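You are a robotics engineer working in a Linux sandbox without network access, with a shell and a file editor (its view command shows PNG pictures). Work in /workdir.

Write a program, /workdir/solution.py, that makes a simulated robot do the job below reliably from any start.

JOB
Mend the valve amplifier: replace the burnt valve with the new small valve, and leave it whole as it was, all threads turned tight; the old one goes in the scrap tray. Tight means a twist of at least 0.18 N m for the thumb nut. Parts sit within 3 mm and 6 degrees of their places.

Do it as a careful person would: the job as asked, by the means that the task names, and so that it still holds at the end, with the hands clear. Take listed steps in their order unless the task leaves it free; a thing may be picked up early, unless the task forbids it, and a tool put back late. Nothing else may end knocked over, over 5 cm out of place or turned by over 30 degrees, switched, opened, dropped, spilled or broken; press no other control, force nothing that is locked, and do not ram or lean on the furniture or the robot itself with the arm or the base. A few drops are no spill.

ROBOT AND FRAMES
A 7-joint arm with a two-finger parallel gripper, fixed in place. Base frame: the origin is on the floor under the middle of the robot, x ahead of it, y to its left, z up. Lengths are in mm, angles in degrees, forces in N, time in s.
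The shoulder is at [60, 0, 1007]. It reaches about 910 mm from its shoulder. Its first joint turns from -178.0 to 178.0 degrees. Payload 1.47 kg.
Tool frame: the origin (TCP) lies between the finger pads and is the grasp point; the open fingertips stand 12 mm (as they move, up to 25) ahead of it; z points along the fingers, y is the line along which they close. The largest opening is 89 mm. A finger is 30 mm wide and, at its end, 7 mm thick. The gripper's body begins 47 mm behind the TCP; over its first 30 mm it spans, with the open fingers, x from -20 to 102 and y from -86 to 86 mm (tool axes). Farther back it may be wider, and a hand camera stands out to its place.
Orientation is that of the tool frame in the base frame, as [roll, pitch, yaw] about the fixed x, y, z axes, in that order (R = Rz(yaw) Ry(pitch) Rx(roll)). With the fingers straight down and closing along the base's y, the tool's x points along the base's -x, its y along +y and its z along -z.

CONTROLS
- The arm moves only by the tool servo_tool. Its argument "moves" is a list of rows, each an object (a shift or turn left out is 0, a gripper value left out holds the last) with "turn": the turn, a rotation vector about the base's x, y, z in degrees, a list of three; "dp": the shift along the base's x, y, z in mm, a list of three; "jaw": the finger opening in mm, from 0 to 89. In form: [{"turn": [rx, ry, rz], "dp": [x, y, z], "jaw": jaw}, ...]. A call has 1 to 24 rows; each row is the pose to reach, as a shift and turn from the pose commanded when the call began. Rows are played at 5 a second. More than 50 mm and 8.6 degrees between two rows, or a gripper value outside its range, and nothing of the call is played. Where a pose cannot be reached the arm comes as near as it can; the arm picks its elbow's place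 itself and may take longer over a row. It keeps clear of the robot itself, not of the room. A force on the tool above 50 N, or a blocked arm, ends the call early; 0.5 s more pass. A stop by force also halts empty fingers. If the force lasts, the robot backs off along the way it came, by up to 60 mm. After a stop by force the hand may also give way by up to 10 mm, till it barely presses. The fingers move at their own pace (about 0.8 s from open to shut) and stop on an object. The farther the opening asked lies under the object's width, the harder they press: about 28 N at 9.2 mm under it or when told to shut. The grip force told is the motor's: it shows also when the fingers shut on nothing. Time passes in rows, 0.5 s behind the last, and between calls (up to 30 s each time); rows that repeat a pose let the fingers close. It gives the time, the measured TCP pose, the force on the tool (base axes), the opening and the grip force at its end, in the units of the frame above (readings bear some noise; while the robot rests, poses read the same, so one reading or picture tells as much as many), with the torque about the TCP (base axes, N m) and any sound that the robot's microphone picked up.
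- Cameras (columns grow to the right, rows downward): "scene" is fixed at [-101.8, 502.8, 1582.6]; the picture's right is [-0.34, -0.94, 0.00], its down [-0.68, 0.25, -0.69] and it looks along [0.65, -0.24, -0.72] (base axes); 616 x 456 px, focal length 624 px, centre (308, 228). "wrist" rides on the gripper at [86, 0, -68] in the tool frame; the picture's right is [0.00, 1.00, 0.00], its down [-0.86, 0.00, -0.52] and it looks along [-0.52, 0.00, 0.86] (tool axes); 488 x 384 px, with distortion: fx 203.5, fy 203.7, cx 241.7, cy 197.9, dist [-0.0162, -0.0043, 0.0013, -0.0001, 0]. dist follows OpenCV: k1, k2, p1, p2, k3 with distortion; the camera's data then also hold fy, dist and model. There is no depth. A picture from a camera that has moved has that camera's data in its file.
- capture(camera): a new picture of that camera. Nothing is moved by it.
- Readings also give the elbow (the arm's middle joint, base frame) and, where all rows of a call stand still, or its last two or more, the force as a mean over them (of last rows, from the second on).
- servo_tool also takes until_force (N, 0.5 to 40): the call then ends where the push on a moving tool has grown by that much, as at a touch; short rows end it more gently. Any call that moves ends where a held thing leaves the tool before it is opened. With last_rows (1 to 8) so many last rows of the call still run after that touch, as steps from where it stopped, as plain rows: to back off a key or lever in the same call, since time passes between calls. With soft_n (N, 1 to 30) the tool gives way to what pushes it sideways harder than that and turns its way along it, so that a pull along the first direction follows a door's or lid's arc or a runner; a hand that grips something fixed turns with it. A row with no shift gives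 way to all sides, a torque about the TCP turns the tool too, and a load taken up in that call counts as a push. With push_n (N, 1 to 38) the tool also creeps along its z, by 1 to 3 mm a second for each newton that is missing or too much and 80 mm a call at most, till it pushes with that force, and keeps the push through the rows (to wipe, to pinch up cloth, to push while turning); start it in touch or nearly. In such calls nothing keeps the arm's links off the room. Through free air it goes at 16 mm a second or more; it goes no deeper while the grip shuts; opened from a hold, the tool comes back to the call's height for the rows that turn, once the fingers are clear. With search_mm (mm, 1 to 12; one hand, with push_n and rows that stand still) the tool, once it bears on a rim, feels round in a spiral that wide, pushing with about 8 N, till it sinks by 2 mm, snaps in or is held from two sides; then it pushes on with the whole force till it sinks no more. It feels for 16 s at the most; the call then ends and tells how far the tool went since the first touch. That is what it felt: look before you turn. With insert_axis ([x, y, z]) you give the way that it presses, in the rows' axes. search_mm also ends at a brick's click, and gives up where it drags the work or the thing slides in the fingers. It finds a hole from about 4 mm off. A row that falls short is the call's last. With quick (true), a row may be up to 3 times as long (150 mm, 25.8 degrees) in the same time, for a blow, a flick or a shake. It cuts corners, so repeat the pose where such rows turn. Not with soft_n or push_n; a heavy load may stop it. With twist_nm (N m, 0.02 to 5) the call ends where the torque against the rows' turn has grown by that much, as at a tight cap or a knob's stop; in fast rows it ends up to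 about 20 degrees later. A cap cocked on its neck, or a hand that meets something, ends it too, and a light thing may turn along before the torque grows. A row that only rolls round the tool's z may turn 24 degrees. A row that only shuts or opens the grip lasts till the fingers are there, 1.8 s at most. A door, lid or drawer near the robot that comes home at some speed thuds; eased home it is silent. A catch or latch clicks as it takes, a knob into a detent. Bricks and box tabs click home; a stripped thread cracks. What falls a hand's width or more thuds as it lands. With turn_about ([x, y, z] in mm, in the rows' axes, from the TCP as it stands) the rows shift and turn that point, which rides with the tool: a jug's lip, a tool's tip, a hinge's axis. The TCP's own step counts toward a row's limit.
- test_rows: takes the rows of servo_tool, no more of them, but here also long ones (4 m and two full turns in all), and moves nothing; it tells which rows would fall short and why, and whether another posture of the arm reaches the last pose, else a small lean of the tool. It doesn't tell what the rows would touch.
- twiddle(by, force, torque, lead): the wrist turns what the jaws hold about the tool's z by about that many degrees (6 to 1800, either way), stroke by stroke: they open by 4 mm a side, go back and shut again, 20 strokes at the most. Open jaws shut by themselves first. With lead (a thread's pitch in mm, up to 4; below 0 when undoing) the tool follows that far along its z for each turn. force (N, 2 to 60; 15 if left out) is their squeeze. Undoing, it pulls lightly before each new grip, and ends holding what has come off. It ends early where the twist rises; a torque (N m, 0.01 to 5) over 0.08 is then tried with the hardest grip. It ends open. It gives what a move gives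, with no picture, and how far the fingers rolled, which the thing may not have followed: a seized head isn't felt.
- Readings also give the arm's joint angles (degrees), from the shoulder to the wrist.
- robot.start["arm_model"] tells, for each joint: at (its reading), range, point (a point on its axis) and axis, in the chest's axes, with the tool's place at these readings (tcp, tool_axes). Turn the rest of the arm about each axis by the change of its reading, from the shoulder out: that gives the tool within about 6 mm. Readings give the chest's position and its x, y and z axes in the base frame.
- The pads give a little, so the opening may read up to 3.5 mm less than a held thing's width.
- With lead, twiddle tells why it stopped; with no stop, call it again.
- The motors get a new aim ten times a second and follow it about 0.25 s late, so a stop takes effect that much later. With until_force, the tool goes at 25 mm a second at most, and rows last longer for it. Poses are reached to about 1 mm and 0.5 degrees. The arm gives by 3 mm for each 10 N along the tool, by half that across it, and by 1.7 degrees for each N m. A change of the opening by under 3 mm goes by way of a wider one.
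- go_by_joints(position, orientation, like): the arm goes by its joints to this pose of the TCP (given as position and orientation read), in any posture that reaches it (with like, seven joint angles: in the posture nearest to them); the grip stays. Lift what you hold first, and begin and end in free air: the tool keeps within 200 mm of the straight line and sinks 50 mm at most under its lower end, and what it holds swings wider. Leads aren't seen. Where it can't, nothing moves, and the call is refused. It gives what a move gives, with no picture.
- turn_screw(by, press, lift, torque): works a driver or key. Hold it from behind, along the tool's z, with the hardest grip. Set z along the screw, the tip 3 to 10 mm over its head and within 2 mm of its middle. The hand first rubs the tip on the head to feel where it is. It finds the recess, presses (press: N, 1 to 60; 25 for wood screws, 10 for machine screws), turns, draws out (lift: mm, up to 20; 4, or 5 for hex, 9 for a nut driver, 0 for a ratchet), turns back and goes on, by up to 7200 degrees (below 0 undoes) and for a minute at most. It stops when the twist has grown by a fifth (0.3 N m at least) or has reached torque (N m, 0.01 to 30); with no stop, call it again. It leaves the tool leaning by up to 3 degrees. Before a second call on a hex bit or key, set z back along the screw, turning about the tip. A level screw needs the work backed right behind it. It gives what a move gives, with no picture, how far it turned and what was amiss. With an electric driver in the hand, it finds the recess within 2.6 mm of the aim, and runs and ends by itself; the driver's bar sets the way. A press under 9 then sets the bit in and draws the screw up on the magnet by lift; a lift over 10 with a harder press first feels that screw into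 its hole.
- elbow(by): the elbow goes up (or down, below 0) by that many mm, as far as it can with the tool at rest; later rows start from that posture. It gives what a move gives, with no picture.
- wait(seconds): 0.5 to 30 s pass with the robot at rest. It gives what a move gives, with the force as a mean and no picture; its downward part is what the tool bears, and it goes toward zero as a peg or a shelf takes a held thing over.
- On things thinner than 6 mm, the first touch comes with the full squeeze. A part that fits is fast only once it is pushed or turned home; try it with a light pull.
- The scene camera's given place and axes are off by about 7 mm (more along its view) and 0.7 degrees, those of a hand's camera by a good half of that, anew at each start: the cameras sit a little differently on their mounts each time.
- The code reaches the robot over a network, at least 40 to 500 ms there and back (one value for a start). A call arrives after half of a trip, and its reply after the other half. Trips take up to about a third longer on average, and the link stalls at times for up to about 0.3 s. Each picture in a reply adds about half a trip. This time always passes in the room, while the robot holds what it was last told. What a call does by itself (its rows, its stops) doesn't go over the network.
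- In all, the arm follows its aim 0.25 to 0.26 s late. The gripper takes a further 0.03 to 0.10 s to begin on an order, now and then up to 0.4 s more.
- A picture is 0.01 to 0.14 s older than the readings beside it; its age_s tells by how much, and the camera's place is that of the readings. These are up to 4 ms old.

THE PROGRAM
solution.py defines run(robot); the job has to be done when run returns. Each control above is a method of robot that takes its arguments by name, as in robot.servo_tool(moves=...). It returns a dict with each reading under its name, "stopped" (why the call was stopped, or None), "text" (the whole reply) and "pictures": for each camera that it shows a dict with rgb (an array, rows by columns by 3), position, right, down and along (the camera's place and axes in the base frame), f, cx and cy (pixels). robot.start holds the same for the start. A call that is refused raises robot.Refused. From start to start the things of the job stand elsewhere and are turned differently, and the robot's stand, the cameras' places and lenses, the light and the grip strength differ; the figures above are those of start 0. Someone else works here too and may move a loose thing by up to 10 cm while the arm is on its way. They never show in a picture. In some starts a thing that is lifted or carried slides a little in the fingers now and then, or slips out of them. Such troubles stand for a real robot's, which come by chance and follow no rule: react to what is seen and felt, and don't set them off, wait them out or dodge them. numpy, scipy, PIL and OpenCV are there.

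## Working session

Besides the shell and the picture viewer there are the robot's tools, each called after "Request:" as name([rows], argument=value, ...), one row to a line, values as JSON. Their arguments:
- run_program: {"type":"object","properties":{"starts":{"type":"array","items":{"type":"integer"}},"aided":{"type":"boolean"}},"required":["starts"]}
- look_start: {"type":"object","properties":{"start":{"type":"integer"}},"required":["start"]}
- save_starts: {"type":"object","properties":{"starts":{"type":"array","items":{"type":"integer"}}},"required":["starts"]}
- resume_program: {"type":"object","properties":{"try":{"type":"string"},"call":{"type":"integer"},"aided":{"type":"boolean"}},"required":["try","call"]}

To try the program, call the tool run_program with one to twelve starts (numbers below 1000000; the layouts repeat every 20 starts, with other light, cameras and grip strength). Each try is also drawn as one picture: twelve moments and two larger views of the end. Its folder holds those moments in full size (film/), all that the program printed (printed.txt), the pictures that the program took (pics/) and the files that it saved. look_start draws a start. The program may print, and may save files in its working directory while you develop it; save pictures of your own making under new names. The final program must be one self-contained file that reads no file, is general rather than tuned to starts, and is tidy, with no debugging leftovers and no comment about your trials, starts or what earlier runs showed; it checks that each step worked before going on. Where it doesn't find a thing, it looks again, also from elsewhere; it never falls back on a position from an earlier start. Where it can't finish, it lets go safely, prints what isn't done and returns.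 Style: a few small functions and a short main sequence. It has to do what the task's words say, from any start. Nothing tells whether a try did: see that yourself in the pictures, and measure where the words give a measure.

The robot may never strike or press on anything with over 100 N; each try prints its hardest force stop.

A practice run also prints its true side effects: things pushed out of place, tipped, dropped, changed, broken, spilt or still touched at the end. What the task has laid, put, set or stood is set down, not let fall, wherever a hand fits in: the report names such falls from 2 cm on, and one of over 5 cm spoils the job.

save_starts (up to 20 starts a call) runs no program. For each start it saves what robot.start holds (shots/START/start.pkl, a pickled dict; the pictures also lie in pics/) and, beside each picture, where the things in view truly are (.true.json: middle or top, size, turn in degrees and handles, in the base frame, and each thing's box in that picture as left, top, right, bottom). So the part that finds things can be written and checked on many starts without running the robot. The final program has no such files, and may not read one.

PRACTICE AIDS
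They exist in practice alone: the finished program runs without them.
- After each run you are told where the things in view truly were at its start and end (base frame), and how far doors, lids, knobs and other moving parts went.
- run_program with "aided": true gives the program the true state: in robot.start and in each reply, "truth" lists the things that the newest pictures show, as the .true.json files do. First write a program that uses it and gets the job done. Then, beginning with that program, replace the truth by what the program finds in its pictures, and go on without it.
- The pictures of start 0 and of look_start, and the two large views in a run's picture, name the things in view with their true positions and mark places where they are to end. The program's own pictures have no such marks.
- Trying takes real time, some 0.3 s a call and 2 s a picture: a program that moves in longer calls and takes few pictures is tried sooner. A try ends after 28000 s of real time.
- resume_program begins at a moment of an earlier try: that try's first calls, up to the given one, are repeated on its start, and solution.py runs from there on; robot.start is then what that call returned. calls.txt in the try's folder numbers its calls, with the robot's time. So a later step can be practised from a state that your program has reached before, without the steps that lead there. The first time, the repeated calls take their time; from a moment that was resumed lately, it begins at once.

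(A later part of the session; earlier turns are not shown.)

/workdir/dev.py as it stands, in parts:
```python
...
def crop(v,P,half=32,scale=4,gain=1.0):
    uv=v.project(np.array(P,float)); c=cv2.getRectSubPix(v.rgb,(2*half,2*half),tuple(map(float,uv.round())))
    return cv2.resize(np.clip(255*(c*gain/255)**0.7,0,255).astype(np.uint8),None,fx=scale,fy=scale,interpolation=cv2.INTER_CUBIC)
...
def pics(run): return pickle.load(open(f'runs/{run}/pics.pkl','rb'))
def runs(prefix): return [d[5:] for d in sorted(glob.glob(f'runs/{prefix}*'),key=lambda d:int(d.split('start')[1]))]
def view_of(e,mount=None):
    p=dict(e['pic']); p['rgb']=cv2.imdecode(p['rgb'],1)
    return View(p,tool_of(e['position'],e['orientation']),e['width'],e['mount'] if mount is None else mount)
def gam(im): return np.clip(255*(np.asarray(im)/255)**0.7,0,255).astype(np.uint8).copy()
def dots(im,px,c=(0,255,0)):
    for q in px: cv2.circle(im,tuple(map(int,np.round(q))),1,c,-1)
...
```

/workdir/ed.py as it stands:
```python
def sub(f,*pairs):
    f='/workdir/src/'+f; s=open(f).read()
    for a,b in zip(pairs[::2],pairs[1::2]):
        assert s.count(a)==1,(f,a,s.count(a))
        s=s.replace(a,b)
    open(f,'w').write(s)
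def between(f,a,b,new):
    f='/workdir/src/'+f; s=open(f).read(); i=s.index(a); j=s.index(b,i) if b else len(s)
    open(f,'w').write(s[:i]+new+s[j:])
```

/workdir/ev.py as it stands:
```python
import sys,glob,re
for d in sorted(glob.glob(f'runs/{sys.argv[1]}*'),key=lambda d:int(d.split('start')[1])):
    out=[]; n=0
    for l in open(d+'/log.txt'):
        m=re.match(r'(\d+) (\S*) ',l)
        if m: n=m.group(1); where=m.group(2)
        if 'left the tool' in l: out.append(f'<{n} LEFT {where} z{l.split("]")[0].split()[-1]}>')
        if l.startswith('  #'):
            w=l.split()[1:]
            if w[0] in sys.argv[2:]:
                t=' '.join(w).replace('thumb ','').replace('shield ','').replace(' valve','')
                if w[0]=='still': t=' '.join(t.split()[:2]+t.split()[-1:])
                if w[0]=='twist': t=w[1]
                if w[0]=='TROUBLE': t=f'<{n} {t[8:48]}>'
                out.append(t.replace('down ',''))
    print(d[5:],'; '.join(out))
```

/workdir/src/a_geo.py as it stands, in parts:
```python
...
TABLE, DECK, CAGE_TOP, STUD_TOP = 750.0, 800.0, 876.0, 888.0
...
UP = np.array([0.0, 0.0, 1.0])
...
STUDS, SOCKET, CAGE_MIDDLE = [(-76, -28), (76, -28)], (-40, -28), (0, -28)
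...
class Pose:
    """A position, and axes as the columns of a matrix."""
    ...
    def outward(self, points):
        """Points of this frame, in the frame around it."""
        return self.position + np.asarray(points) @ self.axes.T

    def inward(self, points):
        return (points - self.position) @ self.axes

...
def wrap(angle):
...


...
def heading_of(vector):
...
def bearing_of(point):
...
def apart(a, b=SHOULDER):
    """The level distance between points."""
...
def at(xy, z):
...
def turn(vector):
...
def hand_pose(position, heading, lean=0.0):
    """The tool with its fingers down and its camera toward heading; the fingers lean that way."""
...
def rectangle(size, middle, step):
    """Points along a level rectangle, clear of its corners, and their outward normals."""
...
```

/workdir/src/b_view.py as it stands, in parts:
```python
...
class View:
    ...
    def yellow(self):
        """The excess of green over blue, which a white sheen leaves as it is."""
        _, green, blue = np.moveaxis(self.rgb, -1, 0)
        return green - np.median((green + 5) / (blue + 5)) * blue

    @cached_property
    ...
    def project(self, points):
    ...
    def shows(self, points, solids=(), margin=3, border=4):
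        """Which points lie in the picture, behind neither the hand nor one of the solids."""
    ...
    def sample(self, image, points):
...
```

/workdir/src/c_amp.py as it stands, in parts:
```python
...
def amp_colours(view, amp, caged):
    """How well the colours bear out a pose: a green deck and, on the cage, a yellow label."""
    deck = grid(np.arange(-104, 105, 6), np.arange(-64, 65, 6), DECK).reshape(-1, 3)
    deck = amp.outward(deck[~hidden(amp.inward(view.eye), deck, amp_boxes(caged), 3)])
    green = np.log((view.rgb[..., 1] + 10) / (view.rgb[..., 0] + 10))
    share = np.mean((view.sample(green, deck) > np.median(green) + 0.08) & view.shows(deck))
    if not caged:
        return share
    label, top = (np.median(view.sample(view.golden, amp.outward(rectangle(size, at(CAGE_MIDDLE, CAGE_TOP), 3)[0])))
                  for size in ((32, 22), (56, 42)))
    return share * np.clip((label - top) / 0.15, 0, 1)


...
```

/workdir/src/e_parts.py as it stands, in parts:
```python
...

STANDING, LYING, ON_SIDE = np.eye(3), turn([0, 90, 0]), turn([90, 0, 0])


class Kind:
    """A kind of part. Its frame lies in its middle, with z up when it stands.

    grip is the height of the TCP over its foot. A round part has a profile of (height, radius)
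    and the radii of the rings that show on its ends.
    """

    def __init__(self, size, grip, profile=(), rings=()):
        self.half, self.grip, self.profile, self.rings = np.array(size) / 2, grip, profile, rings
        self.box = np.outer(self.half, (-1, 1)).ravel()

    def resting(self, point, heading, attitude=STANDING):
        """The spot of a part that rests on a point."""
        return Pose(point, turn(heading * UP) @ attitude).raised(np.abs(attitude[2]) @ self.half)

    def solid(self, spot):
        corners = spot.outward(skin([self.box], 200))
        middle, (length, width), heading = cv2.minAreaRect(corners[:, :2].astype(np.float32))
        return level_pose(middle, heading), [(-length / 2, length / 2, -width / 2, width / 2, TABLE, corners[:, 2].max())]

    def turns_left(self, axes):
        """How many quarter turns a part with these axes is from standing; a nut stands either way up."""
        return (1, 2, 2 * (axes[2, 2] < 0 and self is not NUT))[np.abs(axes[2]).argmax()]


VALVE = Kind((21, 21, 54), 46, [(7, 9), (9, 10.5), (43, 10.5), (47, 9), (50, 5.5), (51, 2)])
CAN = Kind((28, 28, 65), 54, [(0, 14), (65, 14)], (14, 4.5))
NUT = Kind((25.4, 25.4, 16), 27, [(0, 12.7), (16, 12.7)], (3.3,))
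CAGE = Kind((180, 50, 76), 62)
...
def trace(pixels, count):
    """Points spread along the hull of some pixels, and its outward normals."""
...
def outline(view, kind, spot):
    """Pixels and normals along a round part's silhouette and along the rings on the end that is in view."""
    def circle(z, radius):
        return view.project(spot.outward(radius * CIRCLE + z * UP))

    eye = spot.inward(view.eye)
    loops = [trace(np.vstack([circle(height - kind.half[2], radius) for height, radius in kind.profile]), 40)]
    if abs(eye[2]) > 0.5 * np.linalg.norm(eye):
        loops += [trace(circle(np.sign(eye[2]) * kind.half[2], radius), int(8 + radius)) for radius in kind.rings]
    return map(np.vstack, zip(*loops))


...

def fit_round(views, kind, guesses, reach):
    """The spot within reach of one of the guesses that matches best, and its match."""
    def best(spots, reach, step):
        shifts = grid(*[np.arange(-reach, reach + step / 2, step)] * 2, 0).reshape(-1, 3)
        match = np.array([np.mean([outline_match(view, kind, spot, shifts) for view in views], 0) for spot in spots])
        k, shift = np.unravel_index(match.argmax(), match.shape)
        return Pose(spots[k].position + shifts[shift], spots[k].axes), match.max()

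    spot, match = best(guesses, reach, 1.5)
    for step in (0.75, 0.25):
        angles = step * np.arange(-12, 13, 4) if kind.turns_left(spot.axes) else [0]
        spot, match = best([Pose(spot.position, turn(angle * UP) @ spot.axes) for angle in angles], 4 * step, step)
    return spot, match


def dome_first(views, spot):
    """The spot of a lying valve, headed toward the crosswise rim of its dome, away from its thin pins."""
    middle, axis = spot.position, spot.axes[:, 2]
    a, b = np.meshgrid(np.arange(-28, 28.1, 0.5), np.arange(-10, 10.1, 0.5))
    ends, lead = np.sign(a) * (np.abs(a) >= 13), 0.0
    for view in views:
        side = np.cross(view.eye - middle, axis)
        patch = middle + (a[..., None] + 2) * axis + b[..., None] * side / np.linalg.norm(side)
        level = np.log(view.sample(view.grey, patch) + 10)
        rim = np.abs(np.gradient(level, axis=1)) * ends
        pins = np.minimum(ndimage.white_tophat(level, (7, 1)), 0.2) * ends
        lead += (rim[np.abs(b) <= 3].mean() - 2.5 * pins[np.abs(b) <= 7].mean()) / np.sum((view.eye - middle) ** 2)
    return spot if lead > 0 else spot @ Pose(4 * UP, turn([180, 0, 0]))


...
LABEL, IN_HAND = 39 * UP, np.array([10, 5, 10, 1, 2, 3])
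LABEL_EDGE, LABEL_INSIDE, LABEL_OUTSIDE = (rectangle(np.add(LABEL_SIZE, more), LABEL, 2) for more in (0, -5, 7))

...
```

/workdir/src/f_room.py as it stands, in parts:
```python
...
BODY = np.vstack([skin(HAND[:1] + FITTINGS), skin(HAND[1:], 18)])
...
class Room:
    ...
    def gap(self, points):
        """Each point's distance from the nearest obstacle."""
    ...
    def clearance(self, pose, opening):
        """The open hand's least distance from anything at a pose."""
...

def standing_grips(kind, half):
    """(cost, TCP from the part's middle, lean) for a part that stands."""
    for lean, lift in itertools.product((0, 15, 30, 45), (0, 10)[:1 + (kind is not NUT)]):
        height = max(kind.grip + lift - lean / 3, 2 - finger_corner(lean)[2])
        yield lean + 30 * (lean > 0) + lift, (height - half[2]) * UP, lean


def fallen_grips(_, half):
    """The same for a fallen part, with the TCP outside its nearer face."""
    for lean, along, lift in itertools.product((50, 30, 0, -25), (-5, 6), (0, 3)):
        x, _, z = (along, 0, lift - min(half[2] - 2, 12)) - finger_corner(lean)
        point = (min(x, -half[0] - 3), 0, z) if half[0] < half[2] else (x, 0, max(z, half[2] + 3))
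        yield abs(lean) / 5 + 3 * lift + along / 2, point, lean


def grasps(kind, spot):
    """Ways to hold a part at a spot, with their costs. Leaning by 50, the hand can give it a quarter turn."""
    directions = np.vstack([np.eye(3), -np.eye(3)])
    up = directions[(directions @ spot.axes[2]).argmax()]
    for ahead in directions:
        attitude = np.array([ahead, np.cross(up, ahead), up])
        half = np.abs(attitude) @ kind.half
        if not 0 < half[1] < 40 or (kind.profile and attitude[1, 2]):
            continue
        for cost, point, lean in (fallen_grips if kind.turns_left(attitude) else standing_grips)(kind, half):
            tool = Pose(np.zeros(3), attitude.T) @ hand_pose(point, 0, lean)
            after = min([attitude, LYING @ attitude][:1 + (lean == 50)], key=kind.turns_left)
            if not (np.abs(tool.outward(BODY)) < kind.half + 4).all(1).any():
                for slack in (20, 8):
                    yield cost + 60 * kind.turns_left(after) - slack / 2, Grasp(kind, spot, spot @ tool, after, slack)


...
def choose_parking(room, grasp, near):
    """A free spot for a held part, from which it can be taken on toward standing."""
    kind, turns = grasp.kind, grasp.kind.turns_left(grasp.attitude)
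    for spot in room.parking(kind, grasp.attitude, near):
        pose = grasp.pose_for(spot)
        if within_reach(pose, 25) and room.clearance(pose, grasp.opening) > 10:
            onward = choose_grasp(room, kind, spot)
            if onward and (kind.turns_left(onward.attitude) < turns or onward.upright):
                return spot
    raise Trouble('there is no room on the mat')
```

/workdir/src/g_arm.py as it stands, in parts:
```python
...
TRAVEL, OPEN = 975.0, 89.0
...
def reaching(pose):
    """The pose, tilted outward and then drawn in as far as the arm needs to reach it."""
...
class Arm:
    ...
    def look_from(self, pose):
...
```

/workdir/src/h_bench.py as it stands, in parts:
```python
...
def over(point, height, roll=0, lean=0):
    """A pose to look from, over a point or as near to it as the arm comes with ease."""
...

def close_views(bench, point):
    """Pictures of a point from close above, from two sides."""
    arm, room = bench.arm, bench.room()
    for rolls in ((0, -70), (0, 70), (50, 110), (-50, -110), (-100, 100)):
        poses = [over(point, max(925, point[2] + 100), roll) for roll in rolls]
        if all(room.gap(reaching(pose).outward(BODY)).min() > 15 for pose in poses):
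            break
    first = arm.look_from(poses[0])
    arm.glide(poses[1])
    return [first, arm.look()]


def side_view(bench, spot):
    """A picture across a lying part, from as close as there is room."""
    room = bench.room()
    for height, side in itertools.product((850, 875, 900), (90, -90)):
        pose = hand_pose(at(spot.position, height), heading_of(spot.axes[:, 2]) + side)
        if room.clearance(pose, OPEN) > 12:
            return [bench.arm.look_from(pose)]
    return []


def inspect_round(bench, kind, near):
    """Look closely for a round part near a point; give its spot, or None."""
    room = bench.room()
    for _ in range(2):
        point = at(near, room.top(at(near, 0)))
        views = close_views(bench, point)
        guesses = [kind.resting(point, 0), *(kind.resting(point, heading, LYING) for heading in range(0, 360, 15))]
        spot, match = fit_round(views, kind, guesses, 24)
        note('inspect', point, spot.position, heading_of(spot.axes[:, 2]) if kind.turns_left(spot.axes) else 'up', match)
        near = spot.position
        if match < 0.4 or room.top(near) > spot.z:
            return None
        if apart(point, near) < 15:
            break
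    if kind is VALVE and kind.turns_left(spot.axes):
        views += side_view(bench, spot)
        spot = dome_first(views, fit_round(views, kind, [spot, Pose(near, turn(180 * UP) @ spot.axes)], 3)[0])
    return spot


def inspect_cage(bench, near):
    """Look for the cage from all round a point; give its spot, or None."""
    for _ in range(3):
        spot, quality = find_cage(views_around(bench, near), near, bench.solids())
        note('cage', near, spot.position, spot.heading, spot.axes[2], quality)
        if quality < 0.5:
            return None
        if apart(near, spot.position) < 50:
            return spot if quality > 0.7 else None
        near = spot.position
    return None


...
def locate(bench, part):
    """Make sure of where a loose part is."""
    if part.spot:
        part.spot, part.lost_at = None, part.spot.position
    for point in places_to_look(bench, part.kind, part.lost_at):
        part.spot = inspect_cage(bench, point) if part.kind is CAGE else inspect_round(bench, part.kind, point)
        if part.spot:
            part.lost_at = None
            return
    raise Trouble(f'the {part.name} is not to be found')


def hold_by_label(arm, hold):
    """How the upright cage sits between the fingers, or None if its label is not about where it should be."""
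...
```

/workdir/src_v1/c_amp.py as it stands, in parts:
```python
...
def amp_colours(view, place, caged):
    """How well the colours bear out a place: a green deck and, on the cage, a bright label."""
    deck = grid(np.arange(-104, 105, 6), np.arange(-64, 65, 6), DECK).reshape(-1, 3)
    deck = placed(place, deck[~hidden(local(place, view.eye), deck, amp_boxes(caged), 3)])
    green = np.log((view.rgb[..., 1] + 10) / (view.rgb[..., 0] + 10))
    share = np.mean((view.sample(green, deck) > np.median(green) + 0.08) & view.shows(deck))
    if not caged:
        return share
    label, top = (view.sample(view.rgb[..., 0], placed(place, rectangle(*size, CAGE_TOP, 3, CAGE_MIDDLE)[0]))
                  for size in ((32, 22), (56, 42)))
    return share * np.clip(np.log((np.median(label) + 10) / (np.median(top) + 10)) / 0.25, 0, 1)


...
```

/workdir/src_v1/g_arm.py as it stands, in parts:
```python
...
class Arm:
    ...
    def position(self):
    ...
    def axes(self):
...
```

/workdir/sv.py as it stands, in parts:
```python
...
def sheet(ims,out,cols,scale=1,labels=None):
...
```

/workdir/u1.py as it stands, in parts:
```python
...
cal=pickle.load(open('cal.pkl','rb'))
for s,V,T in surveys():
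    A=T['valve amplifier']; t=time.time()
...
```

View /workdir/view/a.png

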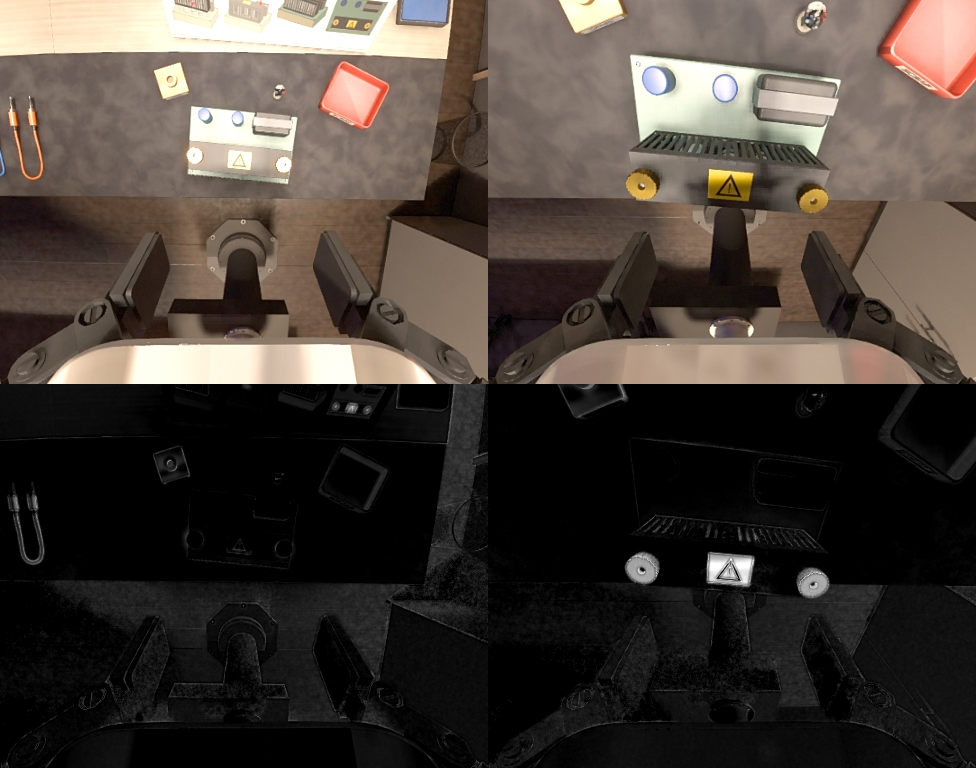

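```bash
cd /workdir && python3 - <<'E'
from ed import *
sub('b_view.py','''        """The excess of green over blue, which a white sheen leaves as it is."""
        _, green, blue = np.moveaxis(self.rgb, -1, 0)
        return green - np.median((green + 5) / (blue + 5)) * blue
''','''        """The excess of green over blue, which a white sheen leaves as it is; what glares counts as yellow too."""
        red, green, blue = np.moveaxis(self.rgb, -1, 0)
        return np.maximum(green - np.median((green + 5) / (blue + 5)) * blue, 3 * (np.minimum(red, green) - 210))
''')
sub('c_amp.py','''    label, top = (np.median(view.sample(view.golden, amp.outward(rectangle(size, at(CAGE_MIDDLE, CAGE_TOP), 3)[0])))
                  for size in ((32, 22), (56, 42)))
    return share * np.clip((label - top) / 0.15, 0, 1)
''','''    rings = [amp.outward(rectangle(size, at(CAGE_MIDDLE, CAGE_TOP), 3)[0]) for size in ((32, 22), (56, 42))]
    label, top = (np.median(view.sample(view.rgb[..., 0], ring)) + 10 for ring in rings)
    return share * np.clip(np.log(label / top) / 0.25, 0, 1)
''',"on the cage, a yellow label","on the cage, a bright label")
E
sed -i 's/^for s,V,T in surveys():/for s,V,T in surveys():\n    if s<10: continue/' u1.py; python3 u1.py > u1.out 2>&1 &
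cat > u3.py <<'E'
from dev import *
class A:
    def __init__(s,v): s.v=v; s.pose=v.hand[0]
    def look(s): return s.v
L=[]
def note(*a): L.append(a)
hold_by_label.__globals__['note']=note
for r in runs('028'):
    out=[]
    for e in pics(r):
        if e['load']=='cage' and e['where'].endswith('sag>look'):
            v=view_of(e); t=[t for t in e['truth'] if t['name']=='valve cage'][0]
            o=v.hand[0].inward(np.array(t['centre']))
            h0=Pose((0,0,24),np.diag([1.,-1,-1]))
            hold_by_label(A(v),h0); _,p,tw,q=L[-1]
            flip=np.linalg.norm(tw)>90
            if flip: hold_by_label(A(v),Pose((0,0,24),np.diag([-1.,1,-1]))); _,p,tw,q=L[-1]
            truth_flip=abs(wrap(t['yaw']-v.hand[0].heading))>90
            out.append(f"{o} err{p-o} tw{tw} t{t['tilt']} q{q:.2f} {'' if flip==truth_flip else 'FLIP'}")
    print(r,*out,sep='\n   ')
E
python3 u3.py; wait; cat u1.out
```

```text
028_start0
   [ 0.3  0.2 24.3] err[-1.5 -0.4  1.1] tw[ 0.1 -0.2 -0.1] t0 q1.00 
   [ 0.1 -0.2 28. ] err[-1.1  0.8  1.5] tw[ 0.2 -0.5 -0.6] t0 q1.00 
   [ 0.7 -0.1 23.6] err[-0.7  0.9  1.1] tw[ 0.   0.  -0.6] t0 q1.00 
   [ 1.1 -0.4 23.3] err[-1.3 -0.   1.3] tw[ 0.  -0.1 -0.5] t0 q0.96 
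028_start1
   [-0.9  0.4 24. ] err[-0.3 -0.8  0.8] tw[ 0.2 -0.1 -0.3] t0 q1.00 
   [-1.1 -0.3 24.3] err[-1.9 -0.7  0.7] tw[-0.2 -0.3 -0.1] t0 q1.00 
   [-0.6  0.1 23.6] err[-1.6 -1.   1. ] tw[-0.4 -0.1  0.2] t0 q1.00 
   [-0.5  0.8 23.7] err[-0.1 -1.   0.9] tw[0.  0.  0.1] t0 q1.00 
028_start3
   [-1.2  0.  24.5] err[ 0.8  0.6 -0. ] tw[ 0.1 -0.2  0.1] t0 q1.00 
   [-1.1 -0.3 24. ] err[-0.6  1.3  0.6] tw[-0.6 -0.1 -0.1] t0 q1.00 
028_start4
   [-1.5  0.4 24.6] err[-0.  -0.7  0.7] tw[ 0.  -0.3  0.3] t0 q1.00 
   [-1.3  0.2 24.8] err[-0.4 -1.   0.5] tw[0.1 0.  0.1] t0 q1.00 
   [-0.4 -0.4 24.5] err[ 0.  -0.4  0.8] tw[0.5 0.1 0.3] t0 q1.00 
   [ 0.1 -0.  24.5] err[ 0.5 -0.4  0.5] tw[ 0.3 -0.1  0.3] t0 q1.00 
028_start5
   [-0.2 -0.3 24.4] err[-0.3 -0.8  0.9] tw[ 0.2 -0.1 -0.1] t0 q0.94 
   [ 0.2  0.1 31.5] err[-0.2  0.7  0.3] tw[ 0.  -0.2 -0.1] t0 q1.00 
   [ 0.8  0.2 24.9] err[-0.4  0.4  0.7] tw[-0.3 -0.4  0.1] t0 q1.00 
   [ 0.8 -0.1 24.8] err[-0.7 -0.9  0.6] tw[ 0.3 -0.4  0.2] t0 q0.93 
028_start7
   [ 0.2  0.4 23.7] err[-0.7  0.3  0.8] tw[-0.3  0.4 -0.1] t0 q1.00 
   [ 1.  -0.3 23.8] err[-1.6  0.4  0.5] tw[-0.5  0.4 -0.1] t0 q1.00 
   [ 1.3 -0.3 24.2] err[-1.5  0.5  0.6] tw[ 0.2  0.1 -0.6] t0 q1.00 
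   [ 1.2  0.4 31. ] err[-1.   0.3  0.6] tw[-0.  -0.2 -0.3] t0 q1.00 
028_start8
   [ 0.1  0.6 23.8] err[-0.2 -0.7 -0.1] tw[ 0.3 -0.  -0.1] t0 q1.00 
   [ 0.2 -0.2 24. ] err[ 0.5 -0.6 -0.2] tw[ 0.3  0.1 -0.1] t0 q1.00 
   [ 0.5  0.8 24. ] err[-0.3 -0.6 -0.1] tw[-0.1 -0.2 -0.2] t0 q0.93 
   [ 0.7  0.4 24.5] err[ 0.1 -0.7  0.4] tw[ 0.2 -0.4 -0.3] t0 q0.93 
   [ 0.3 -0.5 31.8] err[ 0.1 -0.1 -0.4] tw[ 0.4 -0.7 -0. ] t0 q1.00 
028_start10
   [-0.1 -0.5 23.7] err[-1.4  0.5  0.8] tw[-0.2 -0.5 -0.3] t0 q1.00 
   [ 0.8 -0.  23.5] err[-1.9 -0.1  1.3] tw[ 0.2 -0.1 -0.2] t1 q1.00 
028_start12
   [ 0.5 -0.4 24.1] err[-1.   0.1  0.7] tw[0.1 0.3 0.2] t0 q1.00 
   [-0.1 -0.3 23.8] err[-0.6  0.5  1.1] tw[0.2 0.3 0.2] t1 q0.99 
   [ 0.  -0.5 24.6] err[-0.6  1.   0.6] tw[-0.3  0.3  0.1] t0 q1.00 
   [ 0.2  0.  24.9] err[-1.  -0.6  1. ] tw[0.  0.  0.1] t0 q1.00 
028_start13
   [-1.2 -0.2 25. ] err[-0.1 -0.3  0.6] tw[ 0.3 -0.1 -0.3] t0 q1.00 
   [-1.4 -0.  25.1] err[0.2 0.2 0.3] tw[-0.2 -0.1 -0.4] t0 q1.00 
   [-2.7  0.7 24.7] err[ 0.1 -0.5  0.4] tw[-0.5  0.  -0.5] t0 q1.00 
   [-2.5  0.  28.4] err[-0.4 -0.7  0.6] tw[ 0.1  0.2 -0.3] t0 q1.00 
028_start15
   [ 0.1  0.4 25.1] err[-2.  -1.2  0.7] tw[-0.1 -0.4  0.1] t0 q1.00 
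   [ 0.4 -0.2 25.5] err[-0.5 -1.1 -0. ] tw[ 0.5 -0.1  0.3] t0 q0.81 
028_start16
   [-0.1 -0.3 24. ] err[-0.   0.8  0.4] tw[-0.2 -0.5  0.1] t0 q1.00 
   [-0.6 -0.5 24.5] err[ 0.4 -0.4 -0.3] tw[ 0.4 -0.2  0.2] t0 q1.00 
10 0.84 [-0.6 -0.7] -0.4 [-0. -0.] [ 0. -0. -0. -0. -0.  0.] [-3.6  0.7] 15s
11 1.00 [1.  0.1] 0.6 [0. 0.] [-0.  0. -0.  0.  0.  0.] [-2.5  1.3] 14s
12 1.00 [ 0.2 -0. ] -0.1 [-0.  0.] [-0.  0.  0.  0.  0. -0.] [1.6 1.9] 14s
13 1.00 [-0.2  1.2] -0.1 [-0.  0.] [ 0. -0. -0. -0. -0.  0.] [-2.8 -0.4] 13s
14 1.00 [ 0.3 -0.3] -0.7 [-0.  0.] [ 0. -0.  0. -0. -0. -0.] [-1.2 -1.5] 13s
15 0.99 [0.2 0.6] 0.0 [ 0. -0.] [ 0. -0. -0. -0. -0.  0.] [-1.  1.] 14s
16 1.00 [0.9 0.9] 0.4 [-0. -0.] [-0. -0.  0. -0.  0.  0.] [0.4 1.6] 14s
17 1.00 [-0.7 -0.7] 0.5 [-0.  0.] [ 0. -0. -0. -0. -0.  0.] [-0.4  0.6] 13s
18 1.00 [-0.   0.2] 0.5 [ 0. -0.] [-0.  0.  0.  0.  0.  0.] [-0.1  0.3] 13s
19 1.00 [-0.3  0. ] 0.5 [-0.  0.] [ 0.  0.  0.  0. -0. -0.] [-2.   0.7] 14s
24 1.00 [-0.2  0.3] -0.2 [0. 0.] [ 0.  0.  0.  0. -0.  0.] [0.7 1.5] 13s
26 1.00 [-0.5 -0.2] 0.2 [0. 0.] [-0. -0. -0. -0.  0. -0.] [-0.8  0.6] 13s
```

```bash
cd /workdir && sed -i 's/for more in (0, -5, 7)/for more in (-0.3, -5, 7)/' src/e_parts.py && cat > u4.py <<'E'
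from dev import *
for r in runs('028'):
    out=[]
    for e in pics(r):
        if 'still_there' in e['where']:
            c=[t for t in e['truth'] if t['centre'][2]<800 and apart(t['centre'],e['position'])<10] if all('centre' in t for t in e['truth']) else [t for t in e['truth'] if 'centre' in t and t['centre'][2]<800 and apart(t['centre'],e['position'])<10]
            if not c or c[0]['name']=='valve cage': continue
            t=c[0]; kind={'thumb nut':NUT,'shield can':CAN,'small valve':VALVE}[t['name']]; v=view_of(e); p=at(t['centre'],TABLE)+(5,-4,0)
            s,m=fit_round([v],kind,[kind.resting(p,0)],24); s2,m2=fit_round([v],kind,[kind.resting(p,h,LYING) for h in range(0,360,15)],24)
            out.append(f"{t['name'][-3:]} {v.hand[0].axes.T[:2,:2]@(s.position[:2]-t['centre'][:2])} {m:.2f}/{m2:.2f}")
    print(r,*out)
E
time python3 u4.py
```

```text
028_start0 can [1.  0.9] 0.60/0.21 nut [ 0.2 -1. ] 0.41/0.43
028_start1 can [-1.  -1.5] 0.43/0.24 nut [-2.4 -1.1] 0.55/0.56
028_start3 can [0.5 1. ] 0.53/0.22
028_start4 can [-0.  -0.9] 0.49/0.31 nut [-2.6 -1.4] 0.46/0.47
028_start5 can [-0.1  0.9] 0.63/0.28 nut [-1.3 -0.2] 0.42/0.39
028_start7 can [-0.6  0.3] 0.43/0.22 nut [-1.9 -0.6] 0.43/0.48
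028_start8 can [-0.6  0.1] 0.42/0.24 nut [-0.4  1.5] 0.35/0.43
028_start10 can [0.2 0.4] 0.56/0.25
028_start12 can [0.2 0.1] 0.51/0.30 nut [-1.8  0.3] 0.42/0.42
028_start13 can [ 0.5 -0.6] 0.63/0.27 nut [-2.5 -2.2] 0.42/0.44
028_start15 can [-0.6 -0.5] 0.56/0.35
028_start16 can [-0.4 -0.7] 0.37/0.31
real	0m2.681s
user	0m2.766s
sys	0m0.096s
```

```bash
cd /workdir && cat > u5.py <<'E'
from dev import *
ims=[]
for r in ('028_start0','028_start1','028_start8','028_start13'):
    for e in pics(r):
        if 'still_there' in e['where']:
            c=[t for t in e['truth'] if 'centre' in t and t['centre'][2]<800 and apart(t['centre'],e['position'])<10 and t['name']=='thumb nut']
            if not c: continue
            t=c[0]; v=view_of(e); s=NUT.resting(at(t['centre'],TABLE),0); uv=v.project(s.position).round(); px,_=outline(v,NUT,s)
            for img in (gam(v.rgb),np.dstack([np.uint8(255*v.golden)]*3),np.dstack([np.uint8(np.clip(2*v.yellow,0,255))]*3)):
                c=cv2.resize(cv2.getRectSubPix(img,(41,41),tuple(map(float,uv))),None,fx=7,fy=7,interpolation=cv2.INTER_NEAREST)
                dots(c,(px-uv+20)*7+3,(255,0,0)); ims.append(c)
            break
sheet(ims,'view/a.png',6)
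E
python3 u5.py
```

```text
(no output)
```

View /workdir/view/a.png

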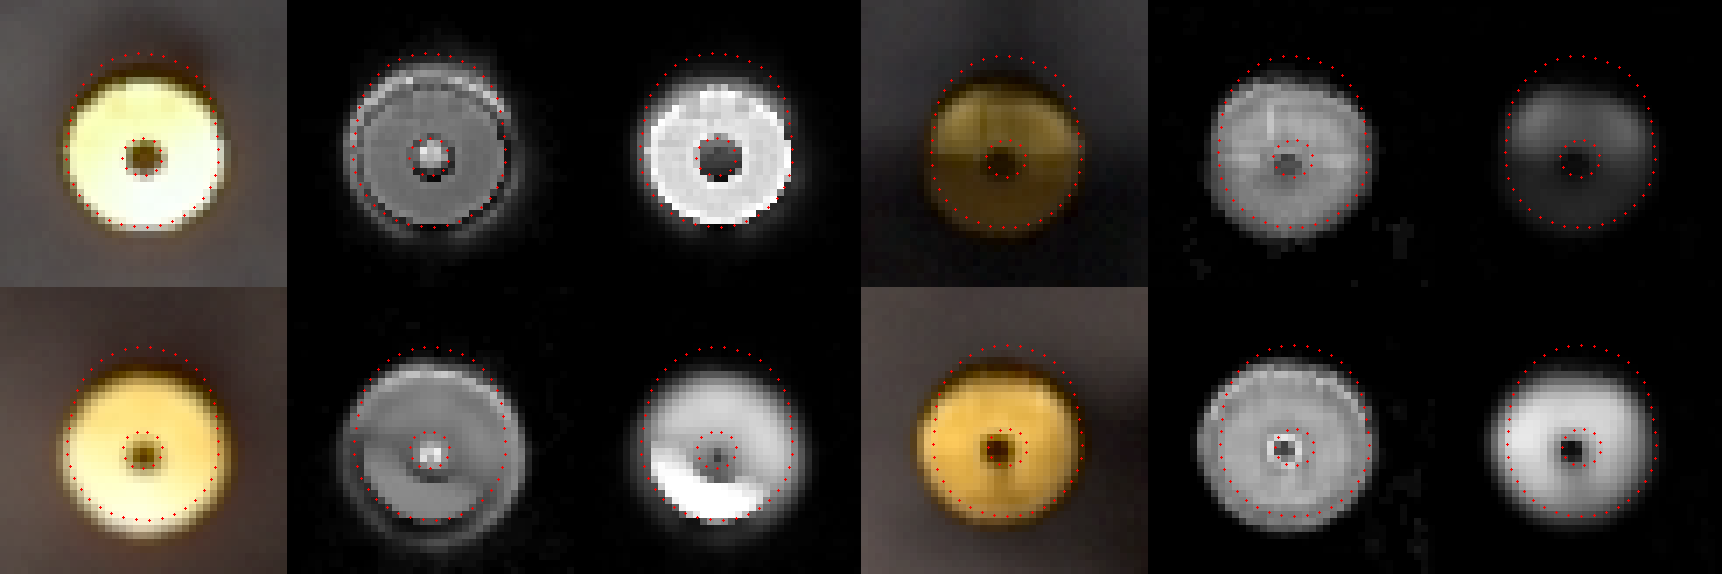

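```bash
cd /workdir && cat > u6.py <<'E'
from dev import *
ims=[];lab=[]
for r in ('028_start0','028_start13','028_start5'):
    for e in pics(r):
        if e['load']=='thumb nut' and e['where'].endswith('sag>look'):
            v=view_of(e); t=min((t for t in e['truth'] if t['name']=='thumb nut'),key=lambda t:apart(t['centre'],e['position']))
            if len([l for l in lab if l[0]==r[9:]])<2 or t['tilt']>90 and len(lab)<6: ims.append(crop(v,t['centre'],40,4,1.5)); lab.append((r[9:],t['tilt']))
for e in pics('028_start7'):
    for t in e['truth']:
        if t['name']=='thumb nut' and t['tilt']>45 and len(ims)<15:
            v=view_of(e)
            if v.shows(np.array([t['centre']],float))[0] and np.linalg.norm(v.eye-t['centre'])<400: ims.append(crop(v,t['centre'],20,8,1.5)); lab.append('rim')
sheet(ims,'view/a.png',5,1,lab)
E
python3 u6.py
```

```text
(no output)
```

View /workdir/view/a.png

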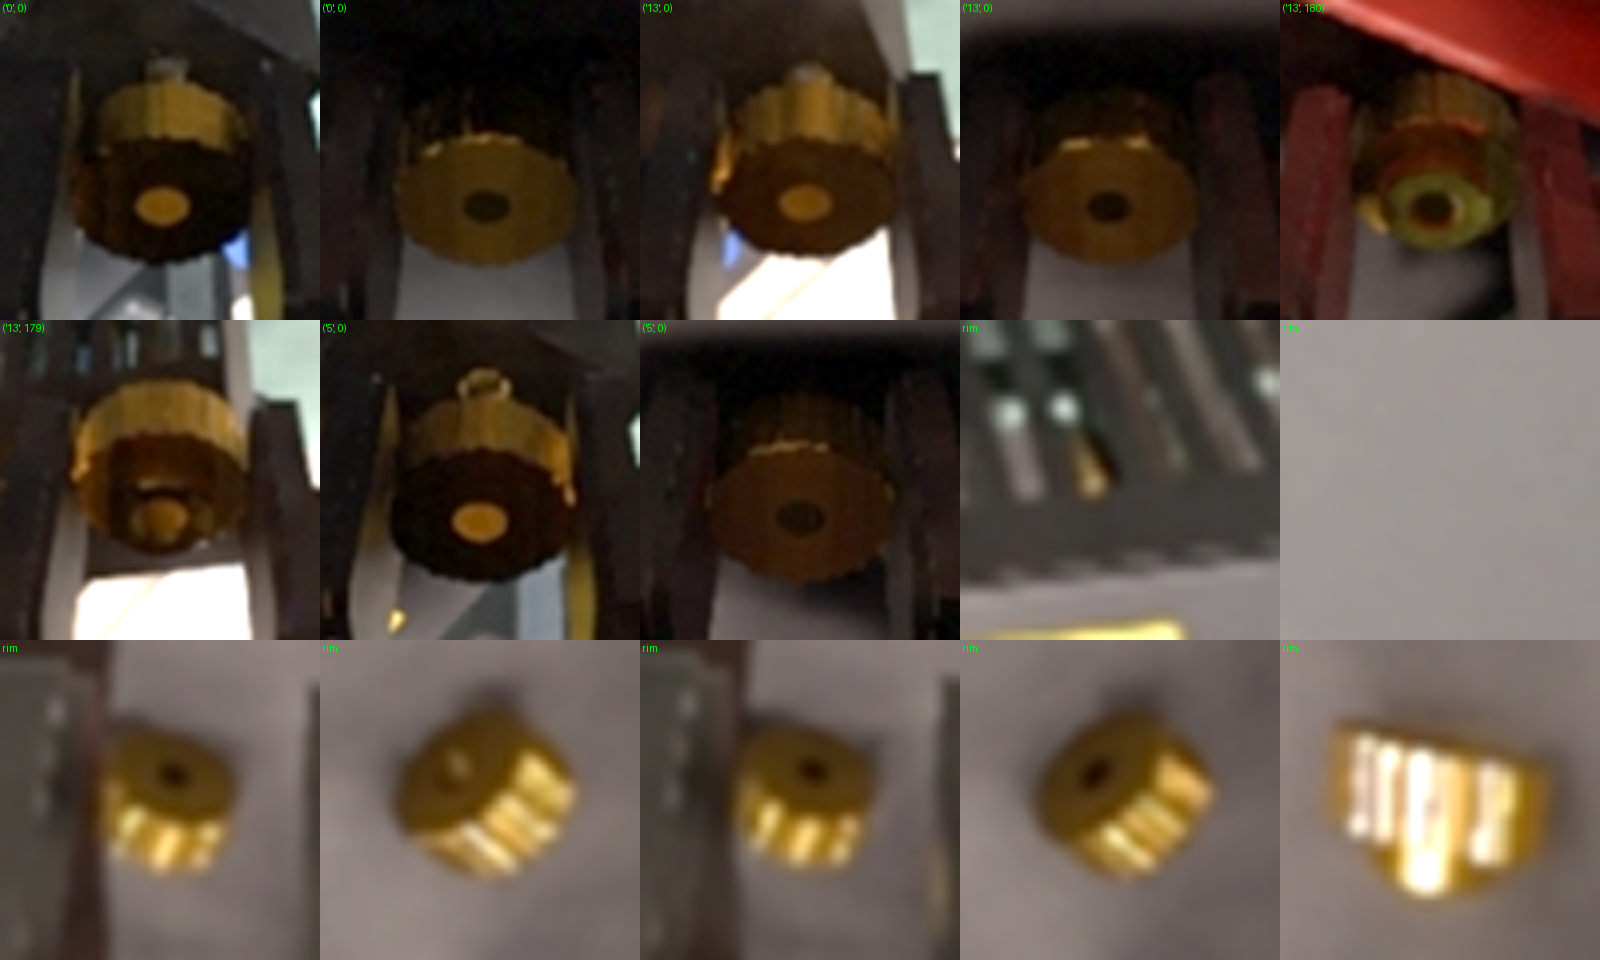

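```bash
cd /workdir && python3 - <<'E'
from ed import *
sub('e_parts.py',
"STANDING, LYING, ON_SIDE = np.eye(3), turn([0, 90, 0]), turn([90, 0, 0])\n",
'''STANDING, LYING, ON_SIDE, HEAD_DOWN = np.eye(3), turn([0, 90, 0]), turn([90, 0, 0]), turn([180, 0, 0])


def turns_left(axes):
    """How many quarter turns of the hand a part with these axes is from standing."""
    return (1, 2, 2 * (axes[2, 2] < 0))[np.abs(axes[2]).argmax()]
''',
'''    grip is the height of the TCP over its foot. A round part has a profile of (height, radius)
    and the radii of the rings that show on its ends.
''','''    grip is the height of the TCP over its foot. A round part has a profile of (height, radius),
    and the radii of the rings that show on its foot and on its head.
''',"profile=(), rings=()):","profile=(), rings=((), ())):",
'''
    def turns_left(self, axes):
        """How many quarter turns a part with these axes is from standing; a nut stands either way up."""
        return (1, 2, 2 * (axes[2, 2] < 0 and self is not NUT))[np.abs(axes[2]).argmax()]
''','',
"[(0, 14), (65, 14)], (14, 4.5))","[(0, 14), (65, 14)], ((14, 12.5), (14, 4.5)))",
"[(0, 12.7), (16, 12.7)], (3.3,))","[(0, 8), (5, 14), (16, 14)])",
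'''        loops += [trace(circle(np.sign(eye[2]) * kind.half[2], radius), int(8 + radius)) for radius in kind.rings]
''','''        end = np.sign(eye[2]) * kind.half[2]
        loops += [trace(circle(end, radius), int(8 + radius)) for radius in kind.rings[int(end > 0)]]
''',
'''def fit_round(views, kind, guesses, reach):
    """The spot within reach of one of the guesses that matches best, and its match."""
''','''def fit_round(views, kind, guesses, reach, expected):
    """The spot within reach of one of the guesses that matches best, and its match; an expected axis breaks ties."""
''',
'''        k, shift = np.unravel_index(match.argmax(), match.shape)
        return Pose(spots[k].position + shifts[shift], spots[k].axes), match.max()
''','''        k = np.argmax(match.max(1) + [0.02 * spot.axes[:, 2] @ expected for spot in spots])
        return Pose(spots[k].position + shifts[match[k].argmax()], spots[k].axes), match[k].max()
''',"if kind.turns_left(spot.axes) else [0]","if turns_left(spot.axes) == 1 else [0]",
"spot @ Pose(4 * UP, turn([180, 0, 0]))","spot @ Pose(4 * UP, HEAD_DOWN)")
s=open('src/f_room.py').read().replace('grasp.kind.turns_left','turns_left').replace('kind.turns_left','turns_left'); open('src/f_room.py','w').write(s)
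sub('f_room.py',"if kind.profile and not turns_left(spot.axes) else [0]","if kind.profile and turns_left(spot.axes) != 1 else [0]",
'''def standing_grips(kind, half):''','''def standing_grips(kind):''',"(height - half[2]) * UP","(height - kind.half[2]) * UP",
'''def fallen_grips(_, half):
    """The same for a fallen part, with the TCP outside its nearer face."""
    for lean, along, lift in itertools.product((50, 30, 0, -25), (-5, 6), (0, 3)):
''','''def fallen_grips(kind, attitude):
    """The same for a fallen part, with the TCP outside its nearer face."""
    half = np.abs(attitude) @ kind.half
    for lean, along, lift in itertools.product((50, 30, 0, -25), (0,) if attitude[2, 2] else (-7, 6), (0, 3)):
''','''        half = np.abs(attitude) @ kind.half
        if not 0 < half[1] < 40 or''','''        if not 0 < np.abs(attitude[1]) @ kind.half < 40 or''',
"(fallen_grips if turns_left(attitude) else standing_grips)(kind, half)","fallen_grips(kind, attitude) if turns_left(attitude) else standing_grips(kind)",
"self.upright = turns_left(attitude) == 0 and abs(self.hold.axes[2, 2]) > 0.99","self.upright = turns_left(attitude) == 0 and self.hold.axes[2, 2] < -0.99")
between('h_bench.py',"def close_views(","def inspect_cage",'''def close_views(bench, point):
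    """Pictures of a point from close above, from two sides."""
    room = bench.room()
    for rolls in ((0, -70), (0, 70), (50, 110), (-50, -110), (-100, 100)):
        poses = [over(point, max(925, point[2] + 100), roll) for roll in rolls]
        if all(room.gap(reaching(pose).outward(BODY)).min() > 15 for pose in poses):
            break
    return [bench.arm.look_from(pose) for pose in poses]


def side_views(bench, spot):
    """Pictures across a round part from both sides, from as low as there is room."""
    room, views = bench.room(), []
    along = heading_of(spot.axes[:, 2]) if turns_left(spot.axes) == 1 else bearing_of(spot.position)
    for side in (90, -90):
        poses = [hand_pose(spot.position + height * UP, along + side) for height in (90, 115, 140, 165)]
        views += [bench.arm.look_from(pose) for pose in [p for p in poses if room.clearance(p, OPEN) > 12][:1]]
    return views


def inspect_round(bench, kind, near, expected):
    """Look closely for a round part near a point; give its spot, or None."""
    room, attitudes = bench.room(), [(0, STANDING), *((heading, LYING) for heading in range(0, 360, 15))]
    attitudes += [(0, HEAD_DOWN)] * (kind is not VALVE)
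    for _ in range(2):
        point = at(near, room.top(at(near, 0)))
        views = close_views(bench, point)
        spot, match = fit_round(views, kind, [kind.resting(point, *attitude) for attitude in attitudes], 24, expected)
        note('inspect', point, spot.position, spot.axes[:, 2], match)
        near = spot.position
        if match < 0.35 or room.top(near) > spot.z:
            return None
        if apart(point, near) < 15:
            break
    views += side_views(bench, spot)
    point = at(near, point[2])
    spot, match = fit_round(views, kind, [kind.resting(point, *attitude) for attitude in attitudes], 6, expected)
    note('closer', spot.position, spot.axes[:, 2], match, len(views))
    return dome_first(views, spot) if kind is VALVE and turns_left(spot.axes) else spot


''')
sub('h_bench.py','''    if part.spot:
        part.spot, part.lost_at = None, part.spot.position
''','''    expected = part.spot.axes[:, 2] if part.spot else UP
    if part.spot:
        part.spot, part.lost_at = None, part.spot.position
''',"inspect_round(bench, part.kind, point)","inspect_round(bench, part.kind, point, expected)")
E
bash mk.sh
```

```text
1496 solution.py
```

Request:
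run_program(starts=[4,5], aided=true)

```text
start 4: the program ran to its end; ended at 1146 s after 567 calls; force stops 0; side effects: none; picture: runs/031_start4/film.png
truly, at the start (base frame, mm): valve amplifier middle [380.0, 437.0, 819.0], turned -45.0 degrees; valve cage middle [360.0, 417.0, 838.0], turned -45.0 degrees; small valve middle [280.0, 611.0, 760.0], turned 112.0 degrees; shield can middle [332.0, 445.0, 833.0], turned -45.0 degrees; thumb nut middle [306.0, 470.0, 884.0], turned -45.0 degrees; thumb nut middle [415.0, 363.0, 884.0], turned -45.0 degrees; scrap top [565.0, 275.0, 754.0], turned -65.0 degrees
truly, at the end (base frame, mm): valve amplifier middle [379.0, 436.0, 819.0], turned -45.0 degrees; valve cage middle [360.0, 416.0, 838.0], turned -45.0 degrees; thumb nut middle [306.0, 470.0, 884.0], turned 151.0 degrees; thumb nut middle [414.0, 363.0, 884.0], turned 145.0 degrees; burnt valve middle [562.0, 275.0, 781.0], turned -151.0 degrees; scrap top [565.0, 275.0, 754.0], turned -65.0 degrees; scrap tray middle [565.0, 275.0, 764.0], turned -65.0 degrees; amplifier leaflet middle [502.0, 613.0, 883.0], turned -44.0 degrees; valve holder middle [220.0, 582.0, 762.0], turned -69.0 degrees; ink pad middle [802.0, 343.0, 758.0], turned -45.0 degrees
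truly, parts that move: disc write button slides from 0 (shut) to 2 (open) mm: -0 at the start, -0 to -0 on the way, -0 at the end; white disc case lid turns from 0 (shut) to 170 (open) degrees: -0 at the start, -0 to -0 on the way, -0 at the end; black disc case lid turns from 0 (shut) to 170 (open) degrees: -0 at the start, -0 to -0 on the way, -0 at the end
Done.

start 5: the program ran to its end; ended at 1227 s after 512 calls; force stops 0; side effects: none; picture: runs/031_start5/film.png
truly, at the start (base frame, mm): valve amplifier middle [410.0, 373.0, 819.0], turned -37.0 degrees; valve cage middle [393.0, 350.0, 838.0], turned -37.0 degrees; tall valve middle [393.0, 350.0, 838.0], turned -37.0 degrees; tall valve middle [424.0, 326.0, 838.0], turned -37.0 degrees; small valve middle [253.0, 666.0, 777.0], turned 122.0 degrees; shield can middle [361.0, 375.0, 833.0], turned -37.0 degrees; thumb nut middle [332.0, 397.0, 884.0], turned -37.0 degrees; thumb nut middle [453.0, 304.0, 884.0], turned -37.0 degrees; scrap top [545.0, 203.0, 754.0], turned -67.0 degrees
truly, at the end (base frame, mm): valve amplifier middle [409.0, 372.0, 819.0], turned -37.0 degrees; valve cage middle [394.0, 350.0, 838.0], turned -37.0 degrees; tall valve middle [392.0, 350.0, 838.0], turned -37.0 degrees; tall valve middle [424.0, 326.0, 838.0], turned -37.0 degrees; shield can middle [361.0, 374.0, 833.0], turned -23.0 degrees; thumb nut middle [332.0, 396.0, 884.0], turned 159.0 degrees; thumb nut middle [453.0, 304.0, 884.0], turned 66.0 degrees; burnt valve middle [545.0, 203.0, 781.0], turned 23.0 degrees; scrap top [545.0, 203.0, 754.0], turned -67.0 degrees; scrap tray middle [545.0, 203.0, 764.0], turned -67.0 degrees; amplifier leaflet middle [532.0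, 590.0, 883.0], turned -45.0 degrees; valve holder middle [277.0, 558.0, 762.0], turned -71.0 degrees; ink pad middle [802.0, 343.0, 758.0], turned -45.0 degrees
truly, parts that move: disc write button slides from 0 (shut) to 2 (open) mm: -0 at the start, -0 to -0 on the way, -0 at the end; disc writer lid turns from 0 (shut) to 100 (open) degrees: -0 at the start, -0 to -0 on the way, -0 at the end
Done.
```

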